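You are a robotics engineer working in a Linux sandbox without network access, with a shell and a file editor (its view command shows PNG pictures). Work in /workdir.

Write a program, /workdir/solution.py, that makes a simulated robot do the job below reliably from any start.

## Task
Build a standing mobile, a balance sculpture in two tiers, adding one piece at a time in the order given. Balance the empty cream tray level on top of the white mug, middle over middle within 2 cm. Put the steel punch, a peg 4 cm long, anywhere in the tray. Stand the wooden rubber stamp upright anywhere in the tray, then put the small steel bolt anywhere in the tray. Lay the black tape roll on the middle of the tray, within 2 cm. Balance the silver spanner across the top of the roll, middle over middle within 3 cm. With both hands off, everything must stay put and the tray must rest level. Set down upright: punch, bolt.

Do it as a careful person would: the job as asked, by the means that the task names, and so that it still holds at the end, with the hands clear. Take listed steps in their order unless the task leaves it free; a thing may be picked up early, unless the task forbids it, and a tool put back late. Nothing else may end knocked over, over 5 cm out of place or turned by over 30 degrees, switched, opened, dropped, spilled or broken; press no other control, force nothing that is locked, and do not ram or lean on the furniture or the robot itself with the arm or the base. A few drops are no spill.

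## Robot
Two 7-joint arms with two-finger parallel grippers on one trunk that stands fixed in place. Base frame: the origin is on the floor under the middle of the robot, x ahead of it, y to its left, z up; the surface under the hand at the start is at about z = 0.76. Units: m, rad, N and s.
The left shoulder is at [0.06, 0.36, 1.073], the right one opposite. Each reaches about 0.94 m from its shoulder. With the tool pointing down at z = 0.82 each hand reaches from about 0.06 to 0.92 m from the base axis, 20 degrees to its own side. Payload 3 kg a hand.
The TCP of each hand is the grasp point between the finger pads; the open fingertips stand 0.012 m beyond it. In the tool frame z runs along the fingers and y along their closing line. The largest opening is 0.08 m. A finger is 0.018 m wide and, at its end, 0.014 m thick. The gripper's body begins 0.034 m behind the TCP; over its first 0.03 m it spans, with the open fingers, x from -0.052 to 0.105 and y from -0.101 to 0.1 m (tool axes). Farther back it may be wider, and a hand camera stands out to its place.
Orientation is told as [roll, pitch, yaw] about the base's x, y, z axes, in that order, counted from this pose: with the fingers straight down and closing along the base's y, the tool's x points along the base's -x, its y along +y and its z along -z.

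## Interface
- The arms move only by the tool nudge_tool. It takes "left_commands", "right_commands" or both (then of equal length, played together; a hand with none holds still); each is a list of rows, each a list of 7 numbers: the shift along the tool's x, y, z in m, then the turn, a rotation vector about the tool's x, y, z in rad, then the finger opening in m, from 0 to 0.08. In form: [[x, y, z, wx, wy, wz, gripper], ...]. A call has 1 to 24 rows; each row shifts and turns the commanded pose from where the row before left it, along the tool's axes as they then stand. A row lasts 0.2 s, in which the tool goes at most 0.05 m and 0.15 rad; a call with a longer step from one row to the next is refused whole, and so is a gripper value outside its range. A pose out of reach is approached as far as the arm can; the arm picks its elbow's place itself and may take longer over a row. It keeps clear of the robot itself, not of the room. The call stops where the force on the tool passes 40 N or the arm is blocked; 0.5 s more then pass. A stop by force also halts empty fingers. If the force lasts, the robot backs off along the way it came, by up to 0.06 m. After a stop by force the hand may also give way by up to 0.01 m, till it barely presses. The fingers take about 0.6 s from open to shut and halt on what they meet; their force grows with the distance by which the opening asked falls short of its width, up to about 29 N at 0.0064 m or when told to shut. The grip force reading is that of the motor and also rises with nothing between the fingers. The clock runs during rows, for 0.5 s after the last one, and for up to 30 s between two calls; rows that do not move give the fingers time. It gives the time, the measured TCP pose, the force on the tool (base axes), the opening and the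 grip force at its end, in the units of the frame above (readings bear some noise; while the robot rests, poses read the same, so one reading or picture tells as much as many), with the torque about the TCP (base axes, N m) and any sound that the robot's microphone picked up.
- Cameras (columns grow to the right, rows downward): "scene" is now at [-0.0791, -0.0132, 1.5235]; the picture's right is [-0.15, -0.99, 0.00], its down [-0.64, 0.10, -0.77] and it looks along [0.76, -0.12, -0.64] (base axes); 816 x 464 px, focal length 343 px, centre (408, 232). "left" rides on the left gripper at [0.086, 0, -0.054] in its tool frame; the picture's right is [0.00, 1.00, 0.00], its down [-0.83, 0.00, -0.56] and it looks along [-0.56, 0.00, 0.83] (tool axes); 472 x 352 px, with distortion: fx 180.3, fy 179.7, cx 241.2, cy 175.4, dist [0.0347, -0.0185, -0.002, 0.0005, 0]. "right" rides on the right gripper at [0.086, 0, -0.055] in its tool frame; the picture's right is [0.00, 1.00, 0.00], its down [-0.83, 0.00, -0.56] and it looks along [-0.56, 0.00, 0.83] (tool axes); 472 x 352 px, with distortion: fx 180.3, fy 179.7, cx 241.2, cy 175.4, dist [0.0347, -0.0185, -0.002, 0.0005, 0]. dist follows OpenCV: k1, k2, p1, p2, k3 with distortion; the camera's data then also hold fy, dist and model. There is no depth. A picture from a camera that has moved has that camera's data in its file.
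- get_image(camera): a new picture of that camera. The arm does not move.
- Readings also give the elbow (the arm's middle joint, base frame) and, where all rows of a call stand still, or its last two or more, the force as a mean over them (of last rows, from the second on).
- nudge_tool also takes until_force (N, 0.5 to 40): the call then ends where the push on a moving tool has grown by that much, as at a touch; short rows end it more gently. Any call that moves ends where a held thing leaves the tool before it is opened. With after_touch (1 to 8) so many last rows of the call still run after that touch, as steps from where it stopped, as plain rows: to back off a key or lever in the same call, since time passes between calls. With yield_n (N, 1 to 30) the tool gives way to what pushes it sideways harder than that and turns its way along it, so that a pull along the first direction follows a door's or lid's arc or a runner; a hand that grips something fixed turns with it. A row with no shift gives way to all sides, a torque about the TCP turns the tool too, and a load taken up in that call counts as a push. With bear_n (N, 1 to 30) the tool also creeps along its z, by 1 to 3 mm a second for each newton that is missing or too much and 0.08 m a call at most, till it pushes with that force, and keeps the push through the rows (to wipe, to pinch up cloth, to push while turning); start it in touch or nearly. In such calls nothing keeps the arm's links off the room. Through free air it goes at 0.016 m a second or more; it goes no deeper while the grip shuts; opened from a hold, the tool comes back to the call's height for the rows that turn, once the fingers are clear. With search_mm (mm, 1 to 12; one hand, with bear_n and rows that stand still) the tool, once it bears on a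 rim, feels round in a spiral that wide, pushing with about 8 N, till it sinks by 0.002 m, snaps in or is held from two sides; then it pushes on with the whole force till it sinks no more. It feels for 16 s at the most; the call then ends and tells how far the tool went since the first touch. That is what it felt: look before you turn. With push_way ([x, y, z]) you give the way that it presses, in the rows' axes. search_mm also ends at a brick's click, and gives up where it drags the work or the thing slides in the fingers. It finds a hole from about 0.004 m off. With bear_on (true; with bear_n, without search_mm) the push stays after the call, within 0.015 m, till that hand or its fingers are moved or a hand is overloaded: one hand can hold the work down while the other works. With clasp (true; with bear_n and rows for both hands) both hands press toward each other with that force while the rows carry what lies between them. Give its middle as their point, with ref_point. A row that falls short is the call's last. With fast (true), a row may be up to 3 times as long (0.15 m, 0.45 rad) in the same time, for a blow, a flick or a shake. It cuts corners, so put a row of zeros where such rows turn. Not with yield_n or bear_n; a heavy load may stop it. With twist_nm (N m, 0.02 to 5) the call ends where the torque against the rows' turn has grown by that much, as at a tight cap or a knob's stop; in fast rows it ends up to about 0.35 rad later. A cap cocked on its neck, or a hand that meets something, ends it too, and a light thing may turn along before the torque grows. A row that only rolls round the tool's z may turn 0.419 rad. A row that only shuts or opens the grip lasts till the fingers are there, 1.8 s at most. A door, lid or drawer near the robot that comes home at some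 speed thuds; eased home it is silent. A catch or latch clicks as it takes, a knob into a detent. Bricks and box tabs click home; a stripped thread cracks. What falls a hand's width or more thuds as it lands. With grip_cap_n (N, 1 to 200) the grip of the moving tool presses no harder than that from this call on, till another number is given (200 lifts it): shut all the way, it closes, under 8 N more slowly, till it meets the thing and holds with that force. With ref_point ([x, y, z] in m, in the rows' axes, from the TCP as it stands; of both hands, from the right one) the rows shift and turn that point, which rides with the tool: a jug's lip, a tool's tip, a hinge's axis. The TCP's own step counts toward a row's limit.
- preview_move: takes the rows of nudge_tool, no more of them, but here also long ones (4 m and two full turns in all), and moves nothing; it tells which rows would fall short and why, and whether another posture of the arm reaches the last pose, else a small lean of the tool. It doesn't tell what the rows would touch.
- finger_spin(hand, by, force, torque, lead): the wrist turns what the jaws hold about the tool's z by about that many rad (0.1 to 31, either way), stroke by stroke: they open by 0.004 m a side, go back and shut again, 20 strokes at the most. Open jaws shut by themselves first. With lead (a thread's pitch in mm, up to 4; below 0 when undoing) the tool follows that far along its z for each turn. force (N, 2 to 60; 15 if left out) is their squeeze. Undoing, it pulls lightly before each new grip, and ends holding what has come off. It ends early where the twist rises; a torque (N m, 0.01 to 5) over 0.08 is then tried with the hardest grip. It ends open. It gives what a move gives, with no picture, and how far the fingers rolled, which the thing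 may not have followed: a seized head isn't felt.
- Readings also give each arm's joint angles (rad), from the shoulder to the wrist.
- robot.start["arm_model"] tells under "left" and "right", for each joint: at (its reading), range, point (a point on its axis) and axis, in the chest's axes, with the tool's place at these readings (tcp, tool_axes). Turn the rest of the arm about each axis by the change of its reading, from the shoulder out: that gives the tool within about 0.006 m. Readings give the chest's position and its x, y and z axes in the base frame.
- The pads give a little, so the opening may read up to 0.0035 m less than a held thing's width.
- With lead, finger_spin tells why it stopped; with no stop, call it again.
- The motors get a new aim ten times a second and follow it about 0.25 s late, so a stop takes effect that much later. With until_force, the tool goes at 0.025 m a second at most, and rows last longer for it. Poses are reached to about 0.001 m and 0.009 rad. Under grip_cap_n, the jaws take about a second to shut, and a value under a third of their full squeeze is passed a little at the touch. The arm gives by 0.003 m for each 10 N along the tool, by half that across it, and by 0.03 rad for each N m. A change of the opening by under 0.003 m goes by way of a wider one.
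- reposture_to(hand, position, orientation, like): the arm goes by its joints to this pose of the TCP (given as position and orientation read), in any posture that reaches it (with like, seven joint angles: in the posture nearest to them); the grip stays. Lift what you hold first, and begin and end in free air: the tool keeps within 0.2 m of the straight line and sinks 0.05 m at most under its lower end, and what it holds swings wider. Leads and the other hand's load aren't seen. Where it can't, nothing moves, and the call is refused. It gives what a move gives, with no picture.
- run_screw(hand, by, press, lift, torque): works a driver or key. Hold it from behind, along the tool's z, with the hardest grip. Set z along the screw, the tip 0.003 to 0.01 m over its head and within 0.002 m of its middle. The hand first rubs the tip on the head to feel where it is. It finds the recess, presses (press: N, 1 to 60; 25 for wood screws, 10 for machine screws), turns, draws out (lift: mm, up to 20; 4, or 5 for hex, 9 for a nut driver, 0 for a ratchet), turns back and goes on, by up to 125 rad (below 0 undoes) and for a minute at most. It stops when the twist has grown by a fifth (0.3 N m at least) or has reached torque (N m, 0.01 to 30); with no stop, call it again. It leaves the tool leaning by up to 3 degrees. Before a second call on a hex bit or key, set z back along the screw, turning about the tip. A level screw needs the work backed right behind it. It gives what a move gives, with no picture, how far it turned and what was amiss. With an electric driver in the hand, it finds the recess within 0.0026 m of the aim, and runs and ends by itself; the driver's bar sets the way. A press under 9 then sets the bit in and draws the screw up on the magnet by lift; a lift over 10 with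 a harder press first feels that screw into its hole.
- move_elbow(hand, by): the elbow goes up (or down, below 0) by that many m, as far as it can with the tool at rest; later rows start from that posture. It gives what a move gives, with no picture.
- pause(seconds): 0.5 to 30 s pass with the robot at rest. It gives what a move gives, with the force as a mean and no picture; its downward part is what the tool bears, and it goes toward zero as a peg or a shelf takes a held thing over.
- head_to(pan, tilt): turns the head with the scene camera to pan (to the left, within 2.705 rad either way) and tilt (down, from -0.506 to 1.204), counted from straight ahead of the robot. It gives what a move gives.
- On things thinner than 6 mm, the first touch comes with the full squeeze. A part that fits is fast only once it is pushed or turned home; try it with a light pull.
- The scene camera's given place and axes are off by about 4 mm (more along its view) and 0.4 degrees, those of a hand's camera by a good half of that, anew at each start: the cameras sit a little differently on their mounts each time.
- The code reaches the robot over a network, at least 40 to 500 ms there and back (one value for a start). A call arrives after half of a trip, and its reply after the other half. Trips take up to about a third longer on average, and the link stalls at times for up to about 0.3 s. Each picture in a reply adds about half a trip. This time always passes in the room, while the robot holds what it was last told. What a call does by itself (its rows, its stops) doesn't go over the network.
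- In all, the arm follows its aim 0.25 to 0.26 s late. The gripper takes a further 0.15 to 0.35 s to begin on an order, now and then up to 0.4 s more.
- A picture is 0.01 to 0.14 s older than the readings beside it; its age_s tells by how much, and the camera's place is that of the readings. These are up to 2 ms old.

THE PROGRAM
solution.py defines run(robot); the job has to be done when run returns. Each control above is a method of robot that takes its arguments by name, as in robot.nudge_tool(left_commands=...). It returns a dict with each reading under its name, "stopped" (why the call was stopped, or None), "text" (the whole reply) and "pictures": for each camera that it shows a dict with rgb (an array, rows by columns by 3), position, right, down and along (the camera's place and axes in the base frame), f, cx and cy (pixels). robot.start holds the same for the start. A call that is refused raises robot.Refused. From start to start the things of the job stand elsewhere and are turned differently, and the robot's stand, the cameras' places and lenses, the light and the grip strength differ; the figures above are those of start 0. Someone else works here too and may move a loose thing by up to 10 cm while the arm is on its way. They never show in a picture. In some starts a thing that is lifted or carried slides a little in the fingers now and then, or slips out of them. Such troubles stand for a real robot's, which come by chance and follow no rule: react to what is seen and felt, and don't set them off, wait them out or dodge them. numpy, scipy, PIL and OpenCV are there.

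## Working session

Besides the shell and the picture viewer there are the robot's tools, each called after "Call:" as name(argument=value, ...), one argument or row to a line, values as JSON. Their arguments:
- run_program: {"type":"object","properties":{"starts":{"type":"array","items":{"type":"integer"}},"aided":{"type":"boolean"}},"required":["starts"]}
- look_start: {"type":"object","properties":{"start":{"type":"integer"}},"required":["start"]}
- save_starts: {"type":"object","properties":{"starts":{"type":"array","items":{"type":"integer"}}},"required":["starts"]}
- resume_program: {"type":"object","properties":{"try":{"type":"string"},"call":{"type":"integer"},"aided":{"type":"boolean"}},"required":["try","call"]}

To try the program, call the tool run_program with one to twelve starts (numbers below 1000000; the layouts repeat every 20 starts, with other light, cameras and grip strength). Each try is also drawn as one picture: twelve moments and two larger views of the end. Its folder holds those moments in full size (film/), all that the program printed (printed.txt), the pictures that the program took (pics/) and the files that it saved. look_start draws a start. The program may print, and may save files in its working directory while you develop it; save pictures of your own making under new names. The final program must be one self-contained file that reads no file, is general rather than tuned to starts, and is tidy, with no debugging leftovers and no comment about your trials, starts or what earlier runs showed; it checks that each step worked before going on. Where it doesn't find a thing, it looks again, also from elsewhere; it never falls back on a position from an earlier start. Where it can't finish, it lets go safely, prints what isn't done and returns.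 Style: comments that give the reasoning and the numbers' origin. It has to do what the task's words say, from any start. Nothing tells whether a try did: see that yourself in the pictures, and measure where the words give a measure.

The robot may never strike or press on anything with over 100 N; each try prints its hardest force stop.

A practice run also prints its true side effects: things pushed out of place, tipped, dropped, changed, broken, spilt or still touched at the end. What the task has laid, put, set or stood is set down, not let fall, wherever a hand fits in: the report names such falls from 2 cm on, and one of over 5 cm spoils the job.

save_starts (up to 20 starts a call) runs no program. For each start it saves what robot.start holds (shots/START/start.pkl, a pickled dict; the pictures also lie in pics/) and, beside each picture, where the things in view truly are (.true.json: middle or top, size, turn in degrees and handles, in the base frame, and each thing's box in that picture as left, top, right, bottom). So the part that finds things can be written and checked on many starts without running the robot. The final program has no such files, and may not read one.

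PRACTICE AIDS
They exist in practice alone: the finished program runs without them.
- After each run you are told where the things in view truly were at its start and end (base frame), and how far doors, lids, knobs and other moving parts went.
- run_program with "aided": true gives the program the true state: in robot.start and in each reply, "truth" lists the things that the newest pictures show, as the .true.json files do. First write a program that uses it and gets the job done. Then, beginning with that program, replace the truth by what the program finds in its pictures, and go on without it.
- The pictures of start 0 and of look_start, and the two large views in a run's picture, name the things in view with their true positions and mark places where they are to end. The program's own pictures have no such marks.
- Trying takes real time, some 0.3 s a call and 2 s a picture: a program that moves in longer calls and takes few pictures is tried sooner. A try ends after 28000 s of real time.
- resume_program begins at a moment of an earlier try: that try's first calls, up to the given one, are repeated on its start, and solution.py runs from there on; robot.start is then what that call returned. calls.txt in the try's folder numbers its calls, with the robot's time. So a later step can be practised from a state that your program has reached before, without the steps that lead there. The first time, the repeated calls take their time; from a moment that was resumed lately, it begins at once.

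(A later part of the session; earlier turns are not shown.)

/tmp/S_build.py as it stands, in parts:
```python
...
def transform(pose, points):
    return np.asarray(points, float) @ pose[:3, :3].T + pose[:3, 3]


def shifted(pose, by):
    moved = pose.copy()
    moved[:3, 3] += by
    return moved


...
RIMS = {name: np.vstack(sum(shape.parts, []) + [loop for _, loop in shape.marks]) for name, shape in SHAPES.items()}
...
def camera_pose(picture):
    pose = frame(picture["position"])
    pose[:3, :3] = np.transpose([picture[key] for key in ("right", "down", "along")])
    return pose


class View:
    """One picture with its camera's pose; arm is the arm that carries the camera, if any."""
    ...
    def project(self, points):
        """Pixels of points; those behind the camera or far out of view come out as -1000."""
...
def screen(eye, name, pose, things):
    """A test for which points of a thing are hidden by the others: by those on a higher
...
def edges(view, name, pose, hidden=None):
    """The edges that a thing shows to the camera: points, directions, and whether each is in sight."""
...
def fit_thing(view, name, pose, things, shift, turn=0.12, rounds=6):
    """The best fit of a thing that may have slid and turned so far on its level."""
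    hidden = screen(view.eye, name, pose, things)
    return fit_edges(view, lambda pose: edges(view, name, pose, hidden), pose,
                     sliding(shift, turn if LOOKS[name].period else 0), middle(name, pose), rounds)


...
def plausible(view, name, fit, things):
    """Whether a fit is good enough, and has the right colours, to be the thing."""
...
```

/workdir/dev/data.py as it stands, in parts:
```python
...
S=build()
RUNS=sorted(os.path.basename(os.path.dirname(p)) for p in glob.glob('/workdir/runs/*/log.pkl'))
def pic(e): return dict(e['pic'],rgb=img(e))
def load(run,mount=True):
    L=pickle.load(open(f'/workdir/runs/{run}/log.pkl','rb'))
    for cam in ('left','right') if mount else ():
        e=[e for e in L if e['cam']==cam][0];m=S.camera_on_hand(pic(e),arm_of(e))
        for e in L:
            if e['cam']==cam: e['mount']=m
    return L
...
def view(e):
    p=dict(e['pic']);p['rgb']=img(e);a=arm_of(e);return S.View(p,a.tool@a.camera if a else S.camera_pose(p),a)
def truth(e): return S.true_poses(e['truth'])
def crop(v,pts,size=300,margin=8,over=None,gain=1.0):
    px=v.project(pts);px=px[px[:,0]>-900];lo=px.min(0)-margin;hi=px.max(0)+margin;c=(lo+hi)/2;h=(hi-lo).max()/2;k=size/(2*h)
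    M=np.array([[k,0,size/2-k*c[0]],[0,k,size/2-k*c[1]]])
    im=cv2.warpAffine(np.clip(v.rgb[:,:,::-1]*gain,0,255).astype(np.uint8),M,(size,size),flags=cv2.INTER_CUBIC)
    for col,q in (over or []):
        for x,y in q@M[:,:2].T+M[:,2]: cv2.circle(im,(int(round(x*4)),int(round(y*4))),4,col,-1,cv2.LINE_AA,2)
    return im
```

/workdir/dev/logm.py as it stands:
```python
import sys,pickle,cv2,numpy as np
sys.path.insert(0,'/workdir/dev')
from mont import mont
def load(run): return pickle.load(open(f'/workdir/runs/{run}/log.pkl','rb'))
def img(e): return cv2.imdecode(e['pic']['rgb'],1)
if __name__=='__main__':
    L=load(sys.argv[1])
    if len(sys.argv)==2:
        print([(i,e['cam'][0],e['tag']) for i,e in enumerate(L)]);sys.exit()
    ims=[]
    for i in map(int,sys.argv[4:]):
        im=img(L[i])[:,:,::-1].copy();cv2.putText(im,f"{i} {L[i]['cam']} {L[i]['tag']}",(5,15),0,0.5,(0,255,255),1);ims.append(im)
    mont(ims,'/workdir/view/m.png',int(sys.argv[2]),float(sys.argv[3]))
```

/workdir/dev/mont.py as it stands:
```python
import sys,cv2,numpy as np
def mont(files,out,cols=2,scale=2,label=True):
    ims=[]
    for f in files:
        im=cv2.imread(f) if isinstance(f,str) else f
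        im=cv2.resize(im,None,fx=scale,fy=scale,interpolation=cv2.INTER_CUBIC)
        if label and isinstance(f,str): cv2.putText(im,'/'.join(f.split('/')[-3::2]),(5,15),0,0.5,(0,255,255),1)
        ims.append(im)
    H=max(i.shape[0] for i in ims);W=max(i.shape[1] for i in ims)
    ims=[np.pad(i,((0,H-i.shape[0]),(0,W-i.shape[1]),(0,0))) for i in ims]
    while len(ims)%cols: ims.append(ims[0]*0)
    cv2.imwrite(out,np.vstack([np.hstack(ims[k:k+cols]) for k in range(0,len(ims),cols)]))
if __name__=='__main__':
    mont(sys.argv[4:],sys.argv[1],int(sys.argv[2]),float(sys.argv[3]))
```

```bash
cd /workdir; sed -n 300,600p src/e_job.py; cat src/x_aided.py src/y_inject.py; cat dev/lg.sh dev/off.py dev/data.py dev/pick.py dev/ed.py
```

```text
        """Frees a hand: its load goes on the nearest free part of the bench, upright if it can."""
        name, pose = arm.load, arm.tool @ arm.held
        others, rest = without(self.things, name), rest_of(name, pose)
        for rest in [rest] if name == "spanner" else [np.eye(4), rest]:
            goals = free_spots(name, rest, pose[:3, 3], [[arm.hand]], [others], self.bench)[:60]
            if best_place(name, arm.hand, arm.held, arm.gap, goals, self.space(others)):
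                return self.set_down(arm, self.carry(arm, lambda: goals))
        raise Impasse(name, "has no place to be put down")

    def topple(self, name):
        """Tips the spanner off its edge, or a peg off its tip, with the shut fingers and toward
        where there is room. The fingertips pass just over the spanner's middle line, and so
        over all of it once it is flat; on a peg they meet the top 5 mm."""
        pose, space, options = self.things[name], self.space(self.things, name, least=SCANT), []
        low, high = extent(name, pose)
        spot = middle(name, pose) + (0.026 if name == "spanner" else high - low + 0.007) * UP
        ways = [pose[:3, 2], -pose[:3, 2]] if name == "spanner" else [heading(yaw) for yaw in TURNS[::2]]
        for hand, way, yaw in itertools.product(HANDS, ways, TURNS[::6]):
            tools = [tool_frame(spot + way * length, np.arctan2(way[1], way[0]) + yaw) for length in (-0.028, 0.004)]
            landing = np.linalg.norm(space.points[:, :2] - (spot + 0.04 * way)[:2], axis=1)[space.points[:, 2] > low + 0.005]
            options.append((space.rate(hand, tools, 0.0).min() + 0.3 * landing.min(initial=0.1), hand, *tools))
        score, hand, start, end = max(options, key=lambda option: option[0])
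        if not np.isfinite(score):
            raise Impasse(name, "stands the wrong way up where no hand gets at it")
        arm = self.travel(hand, at_height(start, hover_height(name, pose)))
        self.sight(arm, name, 0.006)
        arm.opening = 0.0
        arm.go(shifted(start, 0.03 * UP))
        arm.go(start, 0.01, until_force=1.0)
        self.unsure.add(name)
        arm.go(end, 0.005, until_force=1.0)


class Job(Handler):
    """Decides each step from where the things are, so it goes on from any mishap."""

    def __init__(self, robot):
        super().__init__(robot)
        self.laid = {}          # name: where the hand set it down in the sculpture
        self.tray_plan = None   # the pose that the tray is going to have on the mug
        self.stuck = set()      # things in the sculpture that no hand gets at
        self.buried = None      # a piece for which the sculpture is being taken down
        self.taken_down = self.checked = False

    def in_place(self, name):
        """Whether a thing is as the task wants it and was set down there by the hand: what fell
        into place is lifted and set down properly. Half of the task's tolerance is kept in
        reserve, or 3 mm of it where the thing can't be corrected."""
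        if name not in self.laid or name in self.unsure:
            return False
        pose, base = self.things[name], self.things[{"tray": "mug", "spanner": "roll"}.get(name, "tray")]
        if not upright(name, pose) or not raised(name, pose) or np.linalg.norm(middle(name, pose) - self.laid[name]) > 0.01:
            return False
        tolerance = {"tray": 0.02, "roll": 0.02, "spanner": 0.03}.get(name, np.inf)
        return apart(pose, base) < (tolerance - 0.003 if name in self.stuck else tolerance / 2)

    def to_do(self):
        return list(itertools.dropwhile(self.in_place, STEPS))

    def future(self, name):
        """The things as they will stand when it is this one's turn."""
        things = dict(self.things)
        for earlier in STEPS[:STEPS.index(name)]:
            if not raised(earlier, things[earlier]):
                planned = earlier == "tray" and self.tray_plan is not None
                things[earlier] = self.tray_plan if planned else goals_of(earlier, things)[0].pose
        return things

    def move_aside(self, name):
        """Moves a thing to a free spot from which it can go straight into the sculpture. A
        fallen one is stood up or, if that can't be done where it lies, laid where it can."""
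        pose, later = self.things[name], self.future(name)
        if not upright(name, pose) and (name == "spanner" or not fallen(pose)):
            return self.topple(name)
        now, then, goals = self.space(self.things, name), self.space(later, name), goals_of(name, later)
        tools = np.array([shifted(tool, 0.1 * UP) for goal in goals for tool in grasps(name, goal.pose, HOLDS[name], 0.0)])
        givers = [hand for hand in HANDS if arm_posture(hand, tools)[0].any()]

        def onward(goal):
            if fallen(goal.pose):
                return direct_move(name, goal.pose, [Goal(frame(middle(name, goal.pose)), True)], now, RIGHTING)
            return direct_move(name, goal.pose, goals, then, UPRIGHT)
        rest, pitches = rest_of(name, pose), UPRIGHT + LEANING
        ways = [(np.eye(4), picks(name, pose, now, RIGHTING))] if fallen(pose) else []
        ways += [(rest, picks(name, pose, now, pitches)),
                 (rest, picks(name, pose, self.space(self.things, name, least=SCANT), pitches, makeshift_holds(name, pose)))]
        for rest, options in ways:
            hands = [{hand for _, hand, _, _ in options}, HANDS if fallen(rest) else givers]
            obstacles, found = [without(self.things, name), without(later, name)], []
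            for goal in free_spots(name, rest, pose[:3, 3], hands, obstacles, self.bench)[:200]:
                first = best_move(name, pose, options[:24], [goal], now)
                second = first and onward(goal)
                if second:
                    found.append((min(first.score, second.score) + 0.3 * (first.score + second.score), first, goal))
                if len(found) == 8:
                    break
            if found:
                _, move, goal = max(found, key=lambda entry: entry[0])
                self.laid.pop(name, None)
                return self.transfer(name, move, lambda: [goal])
        raise Impasse(name, "can't be moved from where it is")

    def move_one_aside(self, names):
        """Moves the first of these things that can be moved; tells whether there was one."""
        for name in names:
            try:
                self.move_aside(name)
                return True
            except Impasse:
                continue
        return False

    def overshadowed(self, name):
        """Whether the tray, once on the mug, will be in the way of a hand that takes this piece."""
        later = self.future(name)
        return apart(later[name], later["mug"]) < 0.27 and not any(
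            score > 0.012 for score, *_ in picks(name, later[name], self.space(later, name), UPRIGHT))

    def in_the_way(self, name):
        """The fewest loose pieces, nearest first, that have to go before a hand gets at a thing."""
        pose = self.things[name]
        near = sorted((other for other in PIECES if other != name and not raised(other, self.things[other])),
                      key=lambda other: apart(self.things[other], pose))
        for count in range(len(near) + 1):
            if picks(name, pose, self.space(self.things, name, *near[:count]), UPRIGHT + LEANING):
                return near[:count]
        return []

    def add(self, name):
        """One move toward having this thing in the sculpture. That is entered with upright
        fingers only; what they can't take where it stands is first moved to where they can."""
        pose, space = self.things[name], self.space(self.things, name)
        move = upright(name, pose) and direct_move(name, pose, goals_of(name, self.things), space, UPRIGHT)
        if not move:
            if not self.move_one_aside([name]) and not self.move_one_aside(self.in_the_way(name)):
                raise Impasse(name, "can't be moved from where it is")
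            return
        if name == "tray":
            self.tray_plan = move.place @ inverse(move.pick) @ pose
            if self.move_one_aside(filter(self.overshadowed, PIECES)):
                return
            if not raised(name, pose):
                self.align_head()
        self.laid.pop(name, None)
        arm = self.take(name, move)
        place = self.carry(arm, lambda: goals_of(name, self.things), move.place, regrip=True)
        self.laid[name] = middle(name, place @ arm.held)
        seen = self.set_down(arm, place)
        if name == PIECES[-1]:
            self.unsure |= set(STEPS) - seen

    def holds(self):
        """A last look, with both arms away, at what the head can make out of the sculpture."""
        view = self.head_view()
        return all(fit_thing(view, name, self.things[name], self.things, 0.012).score > 0.6 * LOOKS[name].least
                   for name in ("tray", "stamp", "roll", "spanner"))

    def step(self):
        """Does the next thing that is needed; tells whether the job is done."""
        for arm in self.arms.values():
            if arm.load:
                self.put_down(arm)
        if "tray" in self.unsure:
            self.find("tray")
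        if "tray" in self.things and (fallen(self.things["tray"]) or not raised("tray", self.things["tray"])):
            # What was up on a tray that has come down may be anywhere now.
            self.things = {name: pose for name, pose in self.things.items() if name == "tray" or not raised(name, pose)}
            self.unsure &= set(self.things)
            self.laid.clear()
            if fallen(self.things["tray"]):
                self.unsure.clear()
                self.move_aside("tray")
                self.unsure |= set(self.things)
        if len(self.things) < len(SHAPES):
            self.survey()
        for name in LOOKS:
            if name == "mug" and raised("tray", self.things["tray"]):
                self.unsure.discard(name)       # it is where the tray is
            if name in self.unsure and name != self.buried:
                self.find(name)
        if self.buried:
            standing = [name for name in STEPS if name != self.buried and raised(name, self.things[name])]
            self.unsure.discard(self.buried)
            if standing:
                self.move_aside(standing[-1])
            else:
                self.unsure.add(self.buried)
                self.buried = None
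            return False
        to_do = self.to_do()
        if not to_do:
            if self.holds() or self.checked:
                return True
            self.checked, self.unsure = True, set(STEPS)
            return False
        # The order is part of the task: what is in the tray before its turn comes out again.
        early = [name for name in to_do[1:] if extent(name, self.things[name])[0] > BENCH_Z + 0.002]
        if early:
            self.move_aside(early[-1])
        elif not self.move_one_aside(name for name in to_do[1:] if not upright(name, self.things[name])):
            self.add(to_do[0])
        return False

    def note(self, trouble):
        """After a fall or a knock, nothing near the hand can be taken for granted."""
        if not isinstance(trouble, (Dropped, Blocked)) or self.aim is None:
            return
        arm = self.arms[self.aim[0]]
        if isinstance(trouble, Dropped):
            self.unsure.add(arm.load)
            if arm.tool[2, 3] > self.aim[1][2, 3] + 0.015:      # from lower down, it is as good as set down
                self.laid.pop(arm.load, None)
            self.come_down(arm)
        else:
            self.mishaps.append(self.aim)
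        self.unsure |= {name for name, pose in self.things.items() if apart(pose, arm.tool) < 0.13}
        if "tray" in self.things and apart(self.things["tray"], arm.tool) < 0.17:
            self.unsure |= {name for name in STEPS if name in self.things and raised(name, self.things[name])}

    def way_out(self, name):
        """What no hand gets at in the sculpture may do as it is. A piece that has got under
        the tray's edge is worth taking the sculpture down for, once."""
        if len(self.things) < len(SHAPES):
            return False
        pose, tray = self.things[name], self.things["tray"]
        if raised(name, pose) and name not in self.stuck | self.unsure:
            self.stuck.add(name)
            self.laid[name] = middle(name, pose)
            return self.in_place(name)
        if self.taken_down or name not in PIECES or not raised("tray", tray) or apart(pose, tray) > 0.25:
            return False
        self.buried, self.taken_down = name, True
        return True

    def work(self):
        """A job without mishaps takes about ten steps, and each mishap two or three more."""
        for _ in range(60):
            try:
                if self.step():
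                    return
            except Impasse as impasse:
                print(f"Stuck: {impasse}.")
                if not self.way_out(impasse.name):
                    return
            except Trouble as trouble:
                print(f"Looking again: {trouble}.")
                self.note(trouble)

    def withdraw(self):
        """Leaves both hands empty and clear, whatever has happened."""
        for hand, arm in self.arms.items():
            for _ in range(3):
                try:
                    if arm.load:
                        arm.feel_down(BENCH_Z, 0.002)
                        self.let_go(arm)
                    self.park(hand)
                    break
                except Dropped:
                    self.come_down(arm)
                except Trouble:
                    continue


def run(robot):
    job = Job(robot)
    try:
        job.work()
    finally:
        job.withdraw()
    left = job.to_do()
    print(f"Not done: {', '.join(left)}." if left else "The mobile stands.")


import pickle, io, contextlib, time, traceback, sys
TRUE_NAMES={'sample tray':'tray','mug':'mug','spare punch':'punch','rubber stamp':'stamp','cover bolt':'bolt','duct tape':'roll','spanner':'spanner'}
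def true_poses(truth):
    out={}
    for t in truth or []:
        if 'centre' not in t or t['name'] not in TRUE_NAMES: continue
        n=TRUE_NAMES[t['name']];yaw=np.radians(t['yaw']);c=np.array(t['centre'])
        c[2]-=t['size'][2]/2
        if n=='spanner': c[2]+=0.0005
        if abs(c[2]-0.76)<0.0011: c[2]=0.76
        if n=='mug': c-=0.019*heading(yaw)
        if n=='tray': yaw+=np.pi/2
        if n=='bolt': yaw+=np.pi/6
        out[n]=(frame(c,yaw),t['tilt'])
    return out
class Tap:
    """Records pictures with truth."""
    def __init__(s,robot):
        s.robot=robot;s.start=robot.start;s.Refused=robot.Refused;s.log=[];s.last=robot.start;s.tag='start';s.n=0;s.job=None;s.truth={};s.hook=None
        for c,p in robot.start['pictures'].items(): s.keep(c,p,robot.start)
    def keep(s,c,p,r):
        s.log.append(dict(cam=c,tag=s.tag,n=s.n,things=dict(s.job.things) if s.job else {},pic={k:(v if k!='rgb' else cv2.imencode('.png',np.asarray(v))[1]) for k,v in p.items()},truth=r.get('truth'),read={k:v for k,v in s.last.items() if k not in('pictures','truth','text')}))
    def __getattr__(s,name):
        f=getattr(s.robot,name)
        def call(**kw):
            if s.hook and name=='nudge_tool':
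                r=s.hook(s,f,kw)
            else: r=f(**kw)
            s.n+=1
            if 'time' in r: s.last=r
            if name=='get_image':
                fr=sys._getframe(1);names=[]
                while fr and len(names)<4:
                    if fr.f_code.co_name not in('w','<listcomp>','look','step','work'): names.append(fr.f_code.co_name+(':'+fr.f_locals['name'] if isinstance(fr.f_locals.get('name'),str) and not names else ''))
                    fr=fr.f_back
                s.tag=' '.join(names[:2])
            for c,p in (r.get('pictures') or {}).items(): s.keep(c,p,r)
            extra=[l for l in r['text'].split('\n') if l.startswith(('heard','stopped')) and 'as much as was asked' not in l]
            if name!='get_image' and extra: print('   [%d] %s'%(s.n,[l[:70] for l in extra]))
            if r.get('truth'): s.truth.update(true_poses(r['truth']));s.raw=r['truth']
            return r
        return call
    def save(s): pickle.dump(s.log,open('log.pkl','wb'))
def traced(cls):
    def err(job,n):
        T=job.robot.truth
        if n not in T or n not in job.things: return ''
        p=job.things[n];t,tilt=T[n];c=transform(p,RIMS[n][:,2].max()/2*UP);tc=t[:3,3]+RIMS[n][:,2].max()/2*UP
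        return 'at %s tilt %.0f | err %s true tilt %s'%(np.round(middle(n,p),3),np.degrees(tilt_of(p)),np.round((c-tc)*1000),tilt)
    def wrap_(m):
        f=getattr(cls,m)
        def w(self,*a,**k):
            n=a[0] if isinstance(a[0],str) else a[0].load
            i0=len(self.robot.log)
            if m=='take': print('[%d] take %s %s score %.3f pick %s yaw %.0f pitch %.2f -> %s yaw %.0f pitch %.2f'%(self.robot.n,n,a[1].hand,a[1].score,np.round(a[1].pick[:3,3],3),np.degrees(yaw_of(a[1].pick)),pitch_of(a[1].pick),np.round(a[1].place[:3,3],3),np.degrees(yaw_of(a[1].place)),pitch_of(a[1].place)))
            if m in('topple','put_down'): print('[%d] %s %s'%(self.robot.n,m,n))
            if m=='let_go': print('   let go, %.1f mm over plan, gap %.4f'%((a[0].tool[2,3]-self.aim[1][2,3])*1000,a[0].gap))
            r=f(self,*a,**k)
            if m in('find','set_down'): print('[%d] %s %s pics %d-%d %s%s'%(self.robot.n,m,n,i0,len(self.robot.log)-1,err(self,n),' unsure %s'%self.unsure if self.unsure and m!='find' else ''))
            return r
        setattr(cls,m,w)
    for m in ('find','take','set_down','topple','put_down','let_go'): wrap_(m)
    g=cls.note
    def note(self,t):
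        a=self.arms[self.aim[0]];print('   [%d] pic %d hand at %s'%(self.robot.n,len(self.robot.log)-1,np.round(a.tool[:3,3],3)));g(self,t)
    cls.note=note
def dev_run(robot,hook=None,before=None):
    traced(Job)
    tap,buf=Tap(robot),io.StringIO();tap.hook=hook
    try:
        with contextlib.redirect_stdout(buf):
            job=tap.job=Job(tap)
            try:
                if before: before(job)
                job.work()
            except Exception: print('CRASH',traceback.format_exc())
            job.withdraw();print('LEFT',job.to_do(),'cpu %.0f'%time.process_time())
    finally:
        tap.save();open('log.txt','w').write(buf.getvalue())
        print('\n'.join(l[:80] for l in buf.getvalue().split('\n') if l.startswith(('Stuck','CRASH','LEFT')))[-300:],'troubles',buf.getvalue().count('Looking'))
run=dev_run


def inject_run(robot,chance=0.5,most=6,names=STEPS,where='any',tip=0.0):
    rng=np.random.default_rng(int(np.asarray(robot.start['pictures']['scene']['rgb']).sum()))
    st=dict(load=None,left=None,count=0,done=set())
    def hook(tap,f,kw):
        hand='left' if 'left_commands' in kw else 'right';arm=tap.job.arms[hand];key=hand+'_commands';rows=kw[key]
        if arm.load is None or rows[0][6]>0: st['load']=None;return f(**kw)
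        if st['load'] is None:
            st['load']=arm.load;st['left']=None
            if arm.load in names and arm.load not in st['done'] and st['count']<most and rng.random()<chance:
                st['left']=int(rng.integers(*{'any':(5,60),'early':(5,35),'late':(30,65)}[where]))
        if st['left'] is None or 'until_force' in kw or st['left']>len(rows):
            if st['left'] is not None: st['left']-=len(rows)
            return f(**kw)
        k=max(st['left'],1);st['left']=None;st['count']+=1;st['done'].add(arm.load)
        if rng.random()<tip and arm.load in PIECES[:3] and apart(arm.tool,tap.job.things['mug'])>0.24:
            a=rng.uniform(0,2*np.pi);w=[0.13*np.cos(a)*0.6,0.13*np.sin(a),0];n=6
            f(**{key:[[0,0,-0.01,0,0,0,0]]*2+[[0,0,0,*w,0]]*n})
            f(**{key:[[0]*6+[arm.gap+0.015]]*2});r=f(**{key:[[0,0,0,*(-np.array(w)).tolist(),0]]*n})
            print('INJECT tipped',arm.load,'at',np.round(r[hand+'_position'],3))
            return dict(r,stopped='the held thing left the tool')
        rows=[list(r) for r in rows[:k+3]]
        for r in rows[k-1:]: r[6]=arm.gap+0.01
        f(**{key:rows});r=f(**{key:[[0]*7]*2})
        print('INJECT',arm.load,'at',np.round(r[hand+'_position'],3))
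        return dict(r,stopped='the held thing left the tool')
    dev_run(robot,hook)
#!/bin/bash
# lg.sh RUN...: the short log
for r in "$@"; do echo "== $r"; tail -n +8 /workdir/runs/$r/log.txt | grep -v "let go\|^   \[[0-9]*\] \['stopped in row [0-9]* ([a-z]* hand): the held" | sed -e 's/  */ /g; s/\[ /[/g; s/ \]/]/g; s/ pitch -\?0.00//g; s/score //; s/ true tilt/ tt/; s/Looking again: /! /; s/-0\. /0 /g; s/\. / /g; s/\.\]/]/' | cut -c1-${W:-150}; done
from data import *
np.set_printoptions(precision=3,suppress=True,linewidth=150)
class Stop(Exception): pass
def job_at(run,idx):
    """A job without a robot, knowing what it knew at that picture."""
    L=load(run)
    class R: pass
    r=R();r.start=dict(L[0]['read'],pictures={e['cam']:pic(e) for e in L[:3]})
    job=S.Job(r)
    for e in L[3:idx+1]:
        if e['cam']!='scene' or True: job.bench.add(view(e))
    for a in job.arms.values(): a.read(L[idx]['read'])
    job.things=dict(L[idx]['things']);job.L=L
    def transfer(name,move,goals): print('transfer',name,move.hand,round(move.score,3),move.pick[:3,3],np.degrees(S.yaw_of(move.pick)).round(),round(S.pitch_of(move.pick),2),'->',move.place[:3,3],np.degrees(S.yaw_of(move.place)).round(),round(S.pitch_of(move.place),2))
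    job.transfer=transfer
    return job
import sys,pickle,cv2,glob,os,numpy as np
sys.path.insert(0,'/workdir/dev')
from mont import mont
import types
def build(parts=('a_geometry','d_view','d2_find','b_arm','c_plan','e_job','x_aided')):
    m=types.ModuleType('S');src=''.join(open(f'/workdir/src/{p}.py').read() for p in parts)
    open('/tmp/S_build.py','w').write(src);exec(compile(src,'/tmp/S_build.py','exec'),m.__dict__);return m
S=build()
RUNS=sorted(os.path.basename(os.path.dirname(p)) for p in glob.glob('/workdir/runs/*/log.pkl'))
def pic(e): return dict(e['pic'],rgb=img(e))
def load(run,mount=True):
    L=pickle.load(open(f'/workdir/runs/{run}/log.pkl','rb'))
    for cam in ('left','right') if mount else ():
        e=[e for e in L if e['cam']==cam][0];m=S.camera_on_hand(pic(e),arm_of(e))
        for e in L:
            if e['cam']==cam: e['mount']=m
    return L
def img(e): return cv2.imdecode(e['pic']['rgb'],1)
class A: pass
def arm_of(e):
    if e['cam']=='scene': return None
    a=A();h=e['cam'];r=e['read'];ro,pi,ya=r[h+'_orientation']
    a.tool=S.frame(r[h+'_position'],ya,pi,ro)@S.FINGERS_DOWN;a.gap=r[h+'_finger_gap'];a.hand=h;a.camera=e.get('mount');return a
def view(e):
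    p=dict(e['pic']);p['rgb']=img(e);a=arm_of(e);return S.View(p,a.tool@a.camera if a else S.camera_pose(p),a)
def truth(e): return S.true_poses(e['truth'])
def crop(v,pts,size=300,margin=8,over=None,gain=1.0):
    px=v.project(pts);px=px[px[:,0]>-900];lo=px.min(0)-margin;hi=px.max(0)+margin;c=(lo+hi)/2;h=(hi-lo).max()/2;k=size/(2*h)
    M=np.array([[k,0,size/2-k*c[0]],[0,k,size/2-k*c[1]]])
    im=cv2.warpAffine(np.clip(v.rgb[:,:,::-1]*gain,0,255).astype(np.uint8),M,(size,size),flags=cv2.INTER_CUBIC)
    for col,q in (over or []):
        for x,y in q@M[:,:2].T+M[:,2]: cv2.circle(im,(int(round(x*4)),int(round(y*4))),4,col,-1,cv2.LINE_AA,2)
    return im
import sys
from logm import *
ims=[]
for spec in sys.argv[3:]:
    run,idx=spec.split(':');L=load(run)
    for i in map(int,idx.split(',')):
        im=img(L[i])[:,:,::-1].copy();cv2.putText(im,f"{run[4:]} {i} {L[i]['cam']} {L[i]['tag']}",(5,15),0,0.5,(0,255,255),1);ims.append(im)
mont(ims,'/workdir/view/m.png',int(sys.argv[1]),float(sys.argv[2]))
def sub(path,a,b,n=1):
    s=open('/workdir/src/'+path+'.py').read();assert s.count(a)>=1,(path,a);assert n==0 or s.count(a)==n,(path,a,s.count(a));open('/workdir/src/'+path+'.py','w').write(s.replace(a,b))
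def span(path,a,b,new):
    """replaces from a up to (not including) b"""
    s=open('/workdir/src/'+path+'.py').read();assert s.count(a)==1,(path,a,s.count(a));i=s.index(a);j=s.index(b,i+1);open('/workdir/src/'+path+'.py','w').write(s[:i]+new+s[j:])
G,V,F,A,P,J='a_geometry','d_view','d2_find','b_arm','c_plan','e_job'
```

```bash
cd /workdir; ls runs | tr '\n' ' '; echo; W=170 dev/lg.sh 013_start11 013_start9
```

```text
002_start0 003_start0 004_start0 005_start0 005_start1 005_start10 005_start16 005_start7 005_start8 006_start22 006_start23 006_start24 006_start25 006_start26 006_start27 006_start29 006_start31 006_start32 006_start33 006_start34 006_start35 007_start0 008_start0 009_start0 010_start17 010_start18 010_start19 010_start23 010_start24 010_start27 011_start17 012_start2 012_start3 012_start4 012_start5 013_start11 013_start4 013_start6 013_start9 
== 013_start11
[31] take tray right -0.002 pick [0.56 -0.393 0.779] yaw 0 -> [0.657 -0.088 0.874] yaw 114
INJECT tray at [0.557 -0.393 0.862]
! the tray slipped out of the hand.
 [46] pic 19 hand at [0.557 -0.393 0.862]
[49] find tray pics 20-20 at [0.559 -0.302 0.76] tilt 0 | err [0 -1 0] tt 0
[52] take tray right -0.002 pick [0.56 -0.395 0.779] yaw 1 -> [0.657 -0.088 0.874] yaw 114
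[80] set_down tray pics 28-28 at [0.594 -0.151 0.855] tilt 0 | err [4 -8 31] tt 37
[80] take tray right 0.034 pick [0.681 -0.118 0.874] yaw 111 -> [0.657 -0.088 0.874] yaw 114
! the tray isn't where it was.
 [82] pic 29 hand at [0.681 -0.118 1.024]
Stuck: the tray can't be found.
LEFT ['tray', 'punch', 'stamp', 'bolt', 'roll', 'spanner'] cpu 229
== 013_start9
[28] take stamp left 0.010 pick [0.56 0.169 0.815] yaw -117 -> [0.63 0.29 0.815] yaw -30
[53] set_down stamp pics 20-20 at [0.629 0.291 0.76] tilt 0 | err [1 -1 0] tt 0
[53] take bolt left 0.028 pick [0.592 0.083 0.781] yaw -105 -> [0.54 0.17 0.781] yaw -45
INJECT bolt at [0.54 0.17 0.793]
! the bolt slipped out of the hand.
 [72] pic 25 hand at [0.54 0.17 0.793]
[78] find punch pics 26-27 at [0.661 0.141 0.76] tilt 0 | err [1 0 0] tt 0
[84] find bolt pics 28-29 at [0.545 0.17 0.76] tilt 0 | err [0 0 0] tt 0
[88] take tray right -0.002 pick [0.586 -0.558 0.779] yaw 0 -> [0.629 -0.006 0.874] yaw 122
! the tray isn't where it was.
 [95] pic 32 hand at [0.586 -0.558 0.812]
[100] find tray pics 33-34 at [0.62 -0.38 0.76] tilt 0 | err [0 0 0] tt 0
[103] take tray right 0.024 pick [0.619 -0.287 0.779] yaw 1 -> [0.471 -0.104 0.874] yaw 122
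INJECT tray at [0.476 -0.175 0.908]
! the tray slipped out of the hand.
 [120] pic 39 hand at [0.476 -0.175 0.908]
[122] find tray pics 40-40 at [0.579 -0.235 0.76] tilt 0 | err [3 7 0] tt 0
[125] take tray right 0.034 pick [0.496 -0.193 0.779] yaw 63 -> [0.471 -0.104 0.874] yaw 122
[150] set_down tray pics 48-48 at [0.549 -0.054 0.855] tilt 0 | err [-1 1 0] tt 0
[150] take punch left 0.023 pick [0.661 0.141 0.788] yaw -105 -> [0.507 0.014 0.887] yaw -60
[178] set_down punch pics 55-55 at [0.509 0.014 0.859] tilt 0 | err [1 -1 0] tt 0
[178] take stamp left 0.034 pick [0.629 0.291 0.815] yaw -105 -> [0.594 -0.124 0.914] yaw -58
[203] set_down stamp pics 62-62 at [0.594 -0.125 0.859] tilt 0 | err [1 -2 0] tt 0
[203] take bolt left 0.022 pick [0.545 0.17 0.781] yaw -60 -> [0.567 0.026 0.88] yaw 15
[230] set_down bolt pics 69-69 at [0.569 0.026 0.859] tilt 0 | err [1 0 0] tt 0
[230] take roll left 0.021 pick [0.812 0.14 0.794] yaw -90 -> [0.516 -0.088 0.893] yaw -45
INJECT roll at [0.52 -0.082 0.979]
! the roll slipped out of the hand.
 [246] pic 73 hand at [0.52 -0.082 0.979]
[248] find tray pics 74-74 at [0.551 -0.055 0.855] tilt 0 | err [1 0 0] tt 0
[250] find roll pics 75-75 at [0.575 -0.032 0.859] tilt 0 | err [0 -1 0] tt 0
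[252] find stamp pics 76-76 at [0.594 -0.119 0.859] tilt 0 | err [0 -2 0] tt 0
[256] find punch pics 77-78 at [0.516 0.016 0.859] tilt 0 | err [-1 -2 0] tt 0
[261] find bolt pics 79-80 at [0.575 0.034 0.859] tilt 0 | err [0 2 0] tt 0
[261] take roll left 0.028 pick [0.529 -0.044 0.893] yaw -75 -> [0.716 0.136 0.794] yaw -45
[285] set_down roll pics 86-86 at [0.752 0.169 0.76] tilt 0 | err [1 0 0] tt 0
[285] take bolt right 0.015 pick [0.575 0.032 0.88] yaw 30 -> [0.472 -0.033 0.88] yaw 30
[312] set_down bolt pics 93-93 at [0.473 -0.031 0.859] tilt 0 | err [1 1 0] tt 0
[312] take roll left 0.025 pick [0.764 0.215 0.794] yaw 165 -> [0.574 -0.013 0.893] yaw 150
[338] set_down roll pics 99-99 at [0.549 -0.053 0.859] tilt 0 | err [-1 0 0] tt 0
[338] take spanner left 0.015 pick [0.479 0.314 0.773] yaw -90 -> [0.549 -0.053 0.917] yaw -148
! the spanner slipped out of the hand.
 [354] pic 103 hand at [0.554 0.11 0.929]
[356] find tray pics 104-104 at [0.55 -0.055 0.855] tilt 0 | err [0 -1 0] tt 0
[358] find roll pics 105-105 at [0.55 -0.054 0.859] tilt 0 | err [0 -1 0] tt 0
[360] find stamp pics 106-106 at [0.593 -0.119 0.859] tilt 0 | err [-1 -2 0] tt 0
[366] find spanner pics 107-108 at [0.537 0.187 0.76] tilt 0 | err [1 -1 0] tt 1
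[370] find punch pics 109-110 at [0.516 0.017 0.859] tilt 0 | err [0 -1 0] tt 0
[374] find bolt pics 111-112 at [0.474 -0.04 0.859] tilt 96 | err [2 -8 -7] tt 0
[374] take roll right 0.020 pick [0.502 -0.054 0.893] yaw 90 -> [0.636 -0.299 0.794] yaw 30
! something near the roll isn't where it was.
 [382] pic 114 hand at [0.502 -0.053 0.934]
[387] find bolt pics 115-116 at [0.471 -0.025 0.859] tilt 96 | err [-1 7 -7] tt 0
[387] take roll right 0.018 pick [0.573 -0.011 0.893] yaw 150 -> [0.672 -0.386 0.794] yaw 15
[413] set_down roll pics 122-122 at [0.66 -0.342 0.76] tilt 0 | err [0 0 0] tt 0
[413] take bolt left 0.013 pick [0.47 -0.017 0.872] yaw -79 -> [0.72 0.118 0.773] yaw -90
! the bolt isn't where it was.
 [416] pic 123 hand at [0.47 -0.018 0.982]
[420] find bolt pics 124-125 at [0.473 -0.033 0.859] tilt 0 | err [1 -1 0] tt 0
[420] take bolt right 0.018 pick [0.473 -0.033 0.88] yaw 30 -> [0.471 -0.032 0.88] yaw 30
[440] set_down bolt pics 130-130 at [0.472 -0.032 0.859] tilt 0 | err [1 1 0] tt 0
[440] take bolt left 0.017 pick [0.472 -0.032 0.88] yaw 30 -> [0.69 0.14 0.781] yaw -0
[468] set_down bolt pics 136-136 at [0.69 0.141 0.76] tilt 0 | err [0 0 0] tt 0
[468] take stamp right 0.029 pick [0.599 -0.117 0.914] yaw 122 -> [0.78 -0.19 0.815] yaw 45
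INJECT stamp at [0.592 -0.116 0.953]
! the stamp slipped out of the hand.
 [481] pic 140 hand at [0.592 -0.116 0.953]
[484] find tray pics 141-141 at [0.55 -0.055 0.855] tilt 0 | err [0 0 0] tt 0
[486] find stamp pics 142-142 at [0.591 -0.116 0.859] tilt 0 | err [-1 1 0] tt 0
[490] find punch pics 143-144 at [0.517 0.018 0.859] tilt 0 | err [0 0 0] tt 0
[490] take stamp left 0.035 pick [0.591 -0.116 0.914] yaw -56 -> [0.592 -0.124 0.914] yaw -58
[515] set_down stamp pics 149-149 at [0.593 -0.125 0.859] tilt 0 | err [1 -2 0] tt 0
[515] take bolt left 0.023 pick [0.69 0.141 0.781] yaw -0 -> [0.471 -0.032 0.88] yaw 30
[544] set_down bolt pics 156-156 at [0.463 -0.037 0.859] tilt 180 | err [-7 -6 0] tt 0
[544] topple bolt
! the bolt isn't where it was.
 [547] pic 157 hand at [0.476 -0.06 0.98]
[551] find bolt pics 158-159 at [0.463 -0.035 0.859] tilt 96 | err [-7 -4 -7] tt 0
[551] take bolt left 0.012 pick [0.472 -0.03 0.872] yaw 30 -> [0.683 0.133 0.773] yaw -135
[578] set_down bolt pics 165-165 at [0.684 0.134 0.76] tilt 0 | err [0 0 0] tt 0
[578] take stamp right 0.029 pick [0.598 -0.124 0.914] yaw 47 -> [0.78 -0.19 0.815] yaw 45
[600] set_down stamp pics 171-171 at [0.78 -0.189 0.76] tilt 0 | err [1 2 0] tt 0
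[600] take stamp right 0.034 pick [0.78 -0.189 0.815] yaw 121 -> [0.593 -0.125 0.914] yaw 121
[625] set_down stamp pics 178-178 at [0.593 -0.124 0.859] tilt 0 | err [-1 1 0] tt 0
[625] take bolt left 0.023 pick [0.684 0.134 0.781] yaw -135 -> [0.566 0.026 0.88] yaw -135
[656] set_down bolt pics 185-185 at [0.566 0.025 0.859] tilt 0 | err [0 0 0] tt 0
[656] take roll right 0.027 pick [0.612 -0.342 0.794] yaw 90 -> [0.503 -0.055 0.893] yaw 90
[683] set_down roll pics 192-192 at [0.549 -0.052 0.859] tilt 0 | err [0 1 0] tt 0
[683] take spanner right 0.016 pick [0.536 0.187 0.773] yaw 64 -> [0.549 -0.052 0.917] yaw 32
[707] set_down spanner pics 199-199 at [0.551 -0.051 0.904] tilt 0 | err [1 -1 -1] tt 1
[711] find bolt pics 200-201 at [0.567 0.025 0.859] tilt 0 | err [1 0 0] tt 0
LEFT [] cpu 207
```

```bash
cd /workdir/dev; export OMP_NUM_THREADS=1; python - <<'E'
from data import *
L=load('013_start11')
for i,e in enumerate(L):
    T=truth(e)
    if 'mug' in T: print(i,e['cam'],e['tag'],np.round(T['mug'][0][:3,3],3),np.round(e['things']['mug'][:3,3],3) if 'mug' in e['things'] else '')
E
python pick.py 3 1.0 013_start11:21,24,25,26,27,28
```

```text
0 scene start [ 0.572 -0.128  0.76 ] 
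1 right start [ 0.572 -0.128  0.76 ] 
2 left start [ 0.572 -0.128  0.76 ] 
3 left wide_view survey [ 0.572 -0.128  0.76 ] 
4 left wide_view survey [ 0.572 -0.128  0.76 ] 
5 right wide_view survey [ 0.572 -0.128  0.76 ] 
6 right wide_view survey [ 0.572 -0.128  0.76 ] 
7 scene head_view survey [ 0.572 -0.128  0.76 ] 
8 right inspect:tray find [ 0.572 -0.128  0.76 ] 
9 right inspect:mug find [ 0.572 -0.128  0.76 ] [ 0.573 -0.126  0.76 ]
10 right inspect:roll find [ 0.588 -0.053  0.76 ] [ 0.572 -0.127  0.76 ]
11 left inspect:stamp find [ 0.588 -0.053  0.76 ] [ 0.572 -0.127  0.76 ]
12 left inspect:spanner find [ 0.588 -0.053  0.76 ] [ 0.572 -0.127  0.76 ]
13 left inspect:punch find [ 0.588 -0.053  0.76 ] [ 0.572 -0.127  0.76 ]
14 left inspect:bolt find [ 0.588 -0.053  0.76 ] [ 0.572 -0.127  0.76 ]
15 scene head_view align_head [ 0.588 -0.053  0.76 ] [ 0.572 -0.127  0.76 ]
16 right sight:tray take [ 0.588 -0.053  0.76 ] [ 0.572 -0.127  0.76 ]
17 right sight:tray take [ 0.588 -0.053  0.76 ] [ 0.572 -0.127  0.76 ]
18 right sight:tray take [ 0.588 -0.053  0.76 ] [ 0.572 -0.127  0.76 ]
19 right check_hold carry [ 0.588 -0.053  0.76 ] [ 0.572 -0.127  0.76 ]
20 right inspect:tray find [ 0.588 -0.053  0.76 ] [ 0.572 -0.127  0.76 ]
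21 scene head_view align_head [ 0.588 -0.053  0.76 ] [ 0.572 -0.127  0.76 ]
22 right sight:tray take [ 0.588 -0.053  0.76 ] [ 0.572 -0.127  0.76 ]
23 right sight:tray take [ 0.588 -0.053  0.76 ] [ 0.572 -0.127  0.76 ]
24 right sight:tray take [ 0.588 -0.053  0.76 ] [ 0.572 -0.127  0.76 ]
25 right check_hold carry [ 0.588 -0.053  0.76 ] [ 0.572 -0.127  0.76 ]
26 right check_hold carry [ 0.588 -0.053  0.76 ] [ 0.572 -0.127  0.76 ]
27 scene check_mug carry [ 0.588 -0.053  0.76 ] [ 0.572 -0.127  0.76 ]
28 right set_down:tray add [ 0.588 -0.053  0.76 ] [ 0.572 -0.127  0.76 ]
29 right sight:tray take [ 0.588 -0.053  0.76 ] [ 0.572 -0.127  0.76 ]
30 right inspect:tray find [ 0.588 -0.053  0.76 ] [ 0.572 -0.127  0.76 ]
31 right inspect:tray find [ 0.588 -0.053  0.76 ] [ 0.572 -0.127  0.76 ]
32 right inspect:tray find [ 0.588 -0.053  0.76 ] [ 0.572 -0.127  0.76 ]
33 right inspect:tray find [ 0.588 -0.053  0.76 ] [ 0.572 -0.127  0.76 ]
34 right inspect:tray find [ 0.588 -0.053  0.76 ] [ 0.572 -0.127  0.76 ]
35 right inspect:tray find [ 0.588 -0.053  0.76 ] [ 0.572 -0.127  0.76 ]
36 right inspect:tray find [ 0.588 -0.053  0.76 ] [ 0.572 -0.127  0.76 ]
37 right wide_view looks_around [ 0.588 -0.053  0.76 ] [ 0.572 -0.127  0.76 ]
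38 left wide_view looks_around [ 0.588 -0.053  0.76 ] [ 0.572 -0.127  0.76 ]
39 scene head_view looks_around [ 0.588 -0.053  0.76 ] [ 0.572 -0.127  0.76 ]
40 right wide_view looks_around [ 0.588 -0.053  0.76 ] [ 0.572 -0.127  0.76 ]
41 right inspect:tray find [ 0.588 -0.053  0.76 ] [ 0.572 -0.127  0.76 ]
42 right wide_view looks_around [ 0.588 -0.053  0.76 ] [ 0.572 -0.127  0.76 ]
43 right wide_view looks_around [ 0.588 -0.053  0.76 ] [ 0.572 -0.127  0.76 ]
44 left wide_view looks_around [ 0.588 -0.053  0.76 ] [ 0.572 -0.127  0.76 ]
45 right wide_view looks_around [ 0.588 -0.053  0.76 ] [ 0.572 -0.127  0.76 ]
46 right wide_view looks_around [ 0.588 -0.053  0.76 ] [ 0.572 -0.127  0.76 ]
47 left wide_view looks_around [ 0.588 -0.053  0.76 ] [ 0.572 -0.127  0.76 ]
48 left wide_view looks_around [ 0.588 -0.053  0.76 ] [ 0.572 -0.127  0.76 ]
49 left wide_view looks_around [ 0.588 -0.053  0.76 ] [ 0.572 -0.127  0.76 ]
50 right wide_view looks_around [ 0.588 -0.053  0.76 ] [ 0.572 -0.127  0.76 ]
51 right wide_view looks_around [ 0.588 -0.053  0.76 ] [ 0.572 -0.127  0.76 ]
52 left wide_view looks_around [ 0.588 -0.053  0.76 ] [ 0.572 -0.127  0.76 ]
53 left wide_view looks_around [ 0.588 -0.053  0.76 ] [ 0.572 -0.127  0.76 ]
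54 left wide_view looks_around [ 0.588 -0.053  0.76 ] [ 0.572 -0.127  0.76 ]
```

View /workdir/view/m.png

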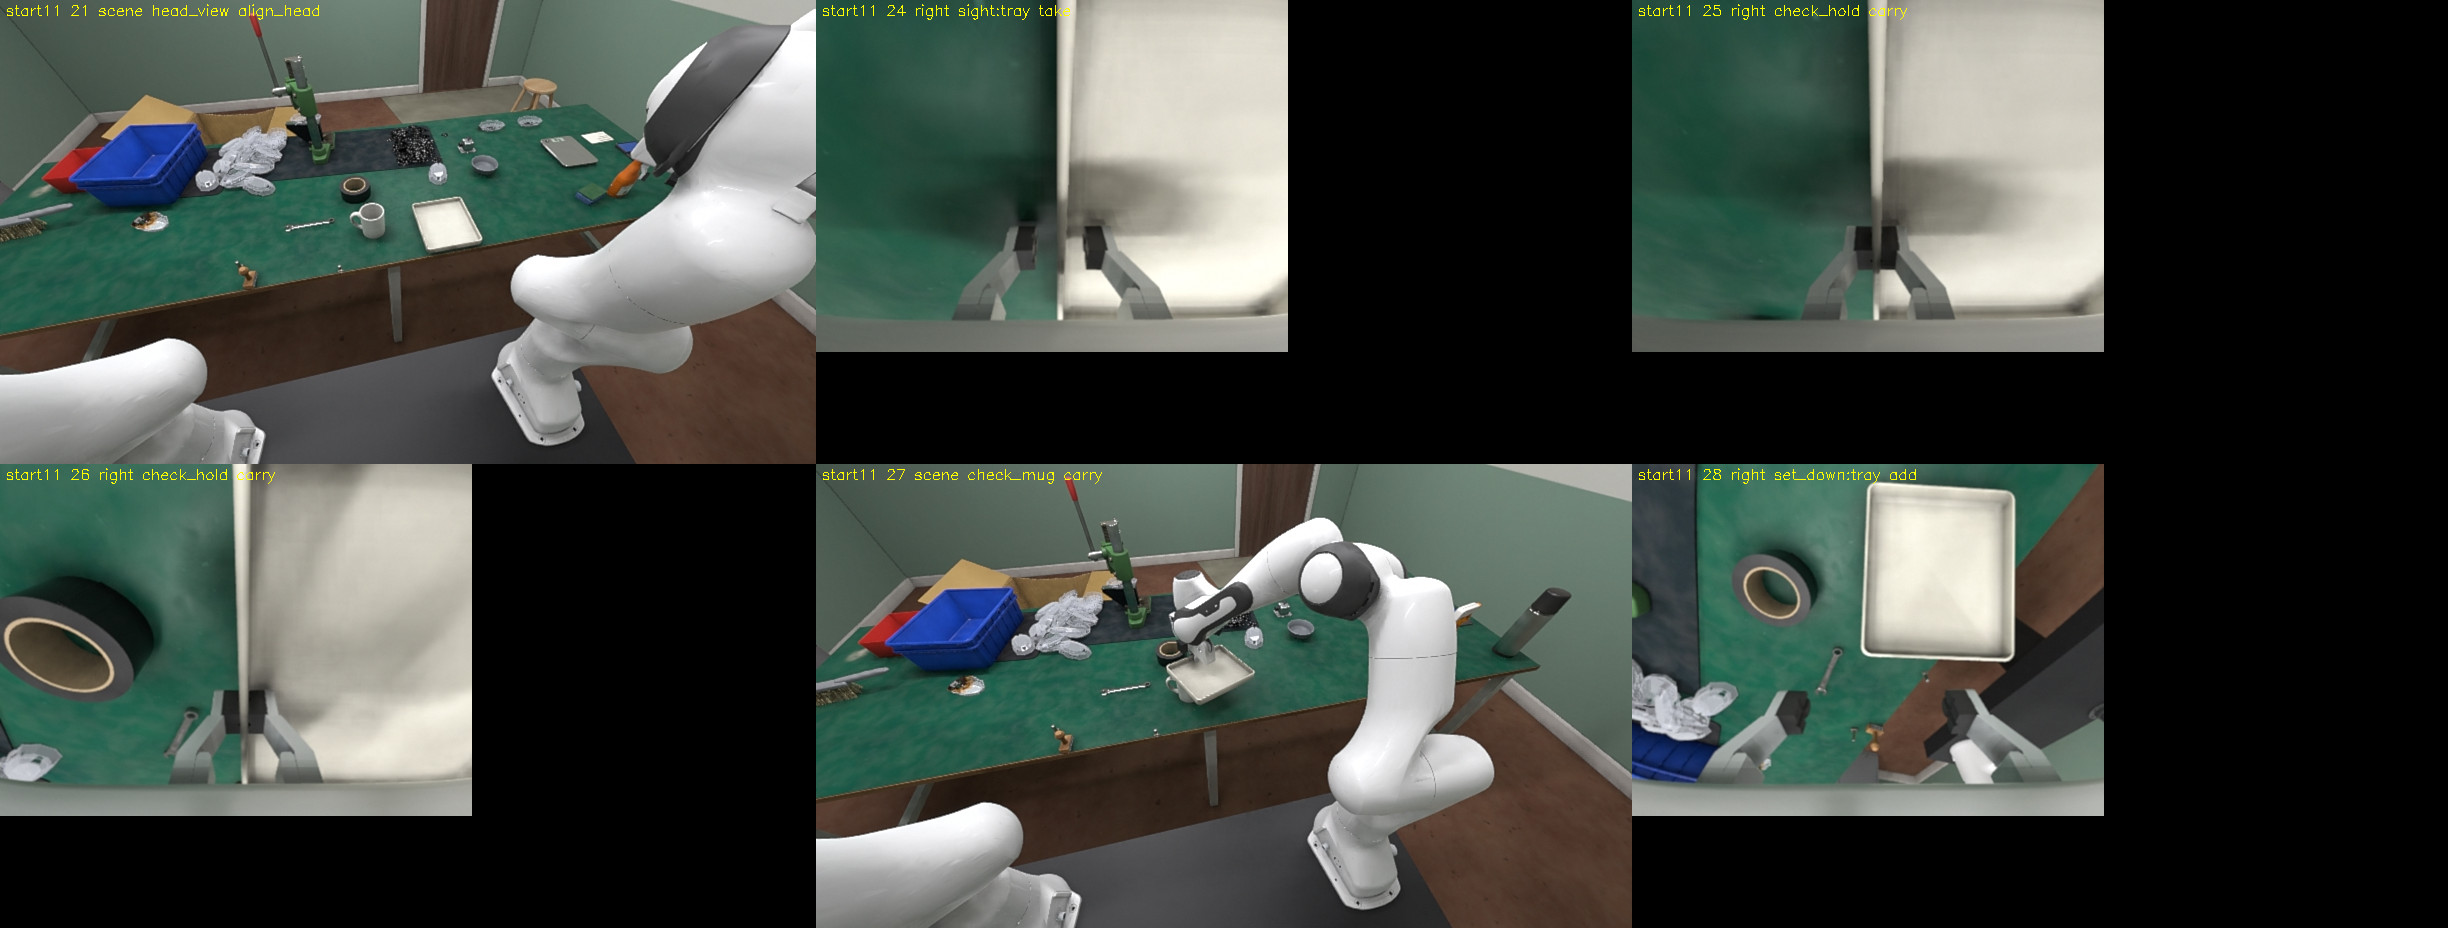

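```bash
cd /workdir/dev; export OMP_NUM_THREADS=1; cat > cm.py <<'E'
from data import *
ims=[]
for run in RUNS:
    L=load(run)
    err=np.zeros(3)
    for i,e in enumerate(L):
        if e['cam']!='scene' or 'things' not in e: continue
        if 'align_head' in e['tag']:
            v=view(e);mug=e['things']['mug'];f=S.fit_thing(v,'mug',mug,e['things'],0.02)
            ok=S.plausible(v,'mug',f,e['things']);err=(mug-f.pose)[:3,3] if ok else np.zeros(3)
            print(run,i,'align',round(f.score,2),round(f.seen,2),ok,np.round(err*1000))
        if 'check_mug' in e['tag']:
            p=pic(e);v=S.View(p,S.shifted(S.camera_pose(p),err));mug=e['things']['mug']
            f=S.fit_thing(v,'mug',mug,e['things'],0.006)
            print(run,i,'   check',round(f.score,2),round(f.seen,2))
            pts,d,ins=S.edges(v,'mug',mug,S.screen(v.eye,'mug',mug,e['things']))
            im=crop(v,S.transform(mug,S.RIMS['mug']),300,22,[((0,0,255),v.project(pts[ins]))]);cv2.putText(im,f'{run} {f.score:.2f} {f.seen:.2f}',(3,14),0,0.5,(0,255,255));ims.append(im)
mont(ims,'/workdir/view/m.png',6,1.0)
E
python cm.py
```

```text
009_start0 21 align 0.63 1.0 True [ 8. -9.  0.]
009_start0 27    check 0.79 0.06
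010_start17 27 align 0.66 1.0 True [1. 4. 0.]
010_start17 33    check 0.0 0.0
010_start18 21 align 0.63 1.0 True [-7.  3.  0.]
010_start18 27    check 0.0 0.0
010_start19 21 align 0.58 1.0 True [-7. -5.  0.]
010_start19 27    check 0.0 0.0
010_start23 21 align 0.63 1.0 True [-7. -2.  0.]
010_start23 25 align 0.63 1.0 True [-8. -2.  0.]
010_start23 31    check 0.0 0.0
010_start24 27 align 0.67 1.0 True [2. 8. 0.]
010_start24 33 align 0.67 1.0 True [2. 8. 0.]
010_start24 39    check 0.65 0.05
010_start27 15 align 0.61 1.0 True [-14.   2.   0.]
010_start27 21    check 0.83 0.08
012_start2 24 align 0.67 1.0 True [3. 3. 0.]
012_start2 30    check 0.86 0.04
012_start3 21 align 0.63 1.0 True [4. 4. 0.]
012_start3 27    check 0.0 0.0
012_start3 127 align 0.63 1.0 True [4. 4. 0.]
012_start3 133    check 0.7 0.04
012_start4 49 align 0.61 1.0 True [3. 1. 0.]
012_start4 55    check 0.0 0.0
012_start5 15 align 0.65 1.0 True [2. 2. 0.]
012_start5 21    check 0.0 0.0
013_start11 15 align 0.21 1.0 False [0. 0. 0.]
013_start11 21 align 0.21 1.0 False [0. 0. 0.]
013_start11 27    check 0.0 0.0
013_start4 37 align 0.63 1.0 True [3. 1. 0.]
013_start4 59 align 0.69 1.0 True [3. 0. 0.]
013_start4 65    check 0.0 0.0
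013_start6 27 align 0.65 1.0 True [ 1. -3.  0.]
013_start6 49 align 0.59 1.0 True [ 1. -2.  0.]
013_start6 55    check 0.66 0.04
013_start9 30 align 0.64 1.0 True [-4.  6.  0.]
013_start9 35 align 0.64 1.0 True [-4.  6.  0.]
013_start9 41 align 0.64 1.0 True [-4.  6.  0.]
013_start9 47    check 0.0 0.0
```

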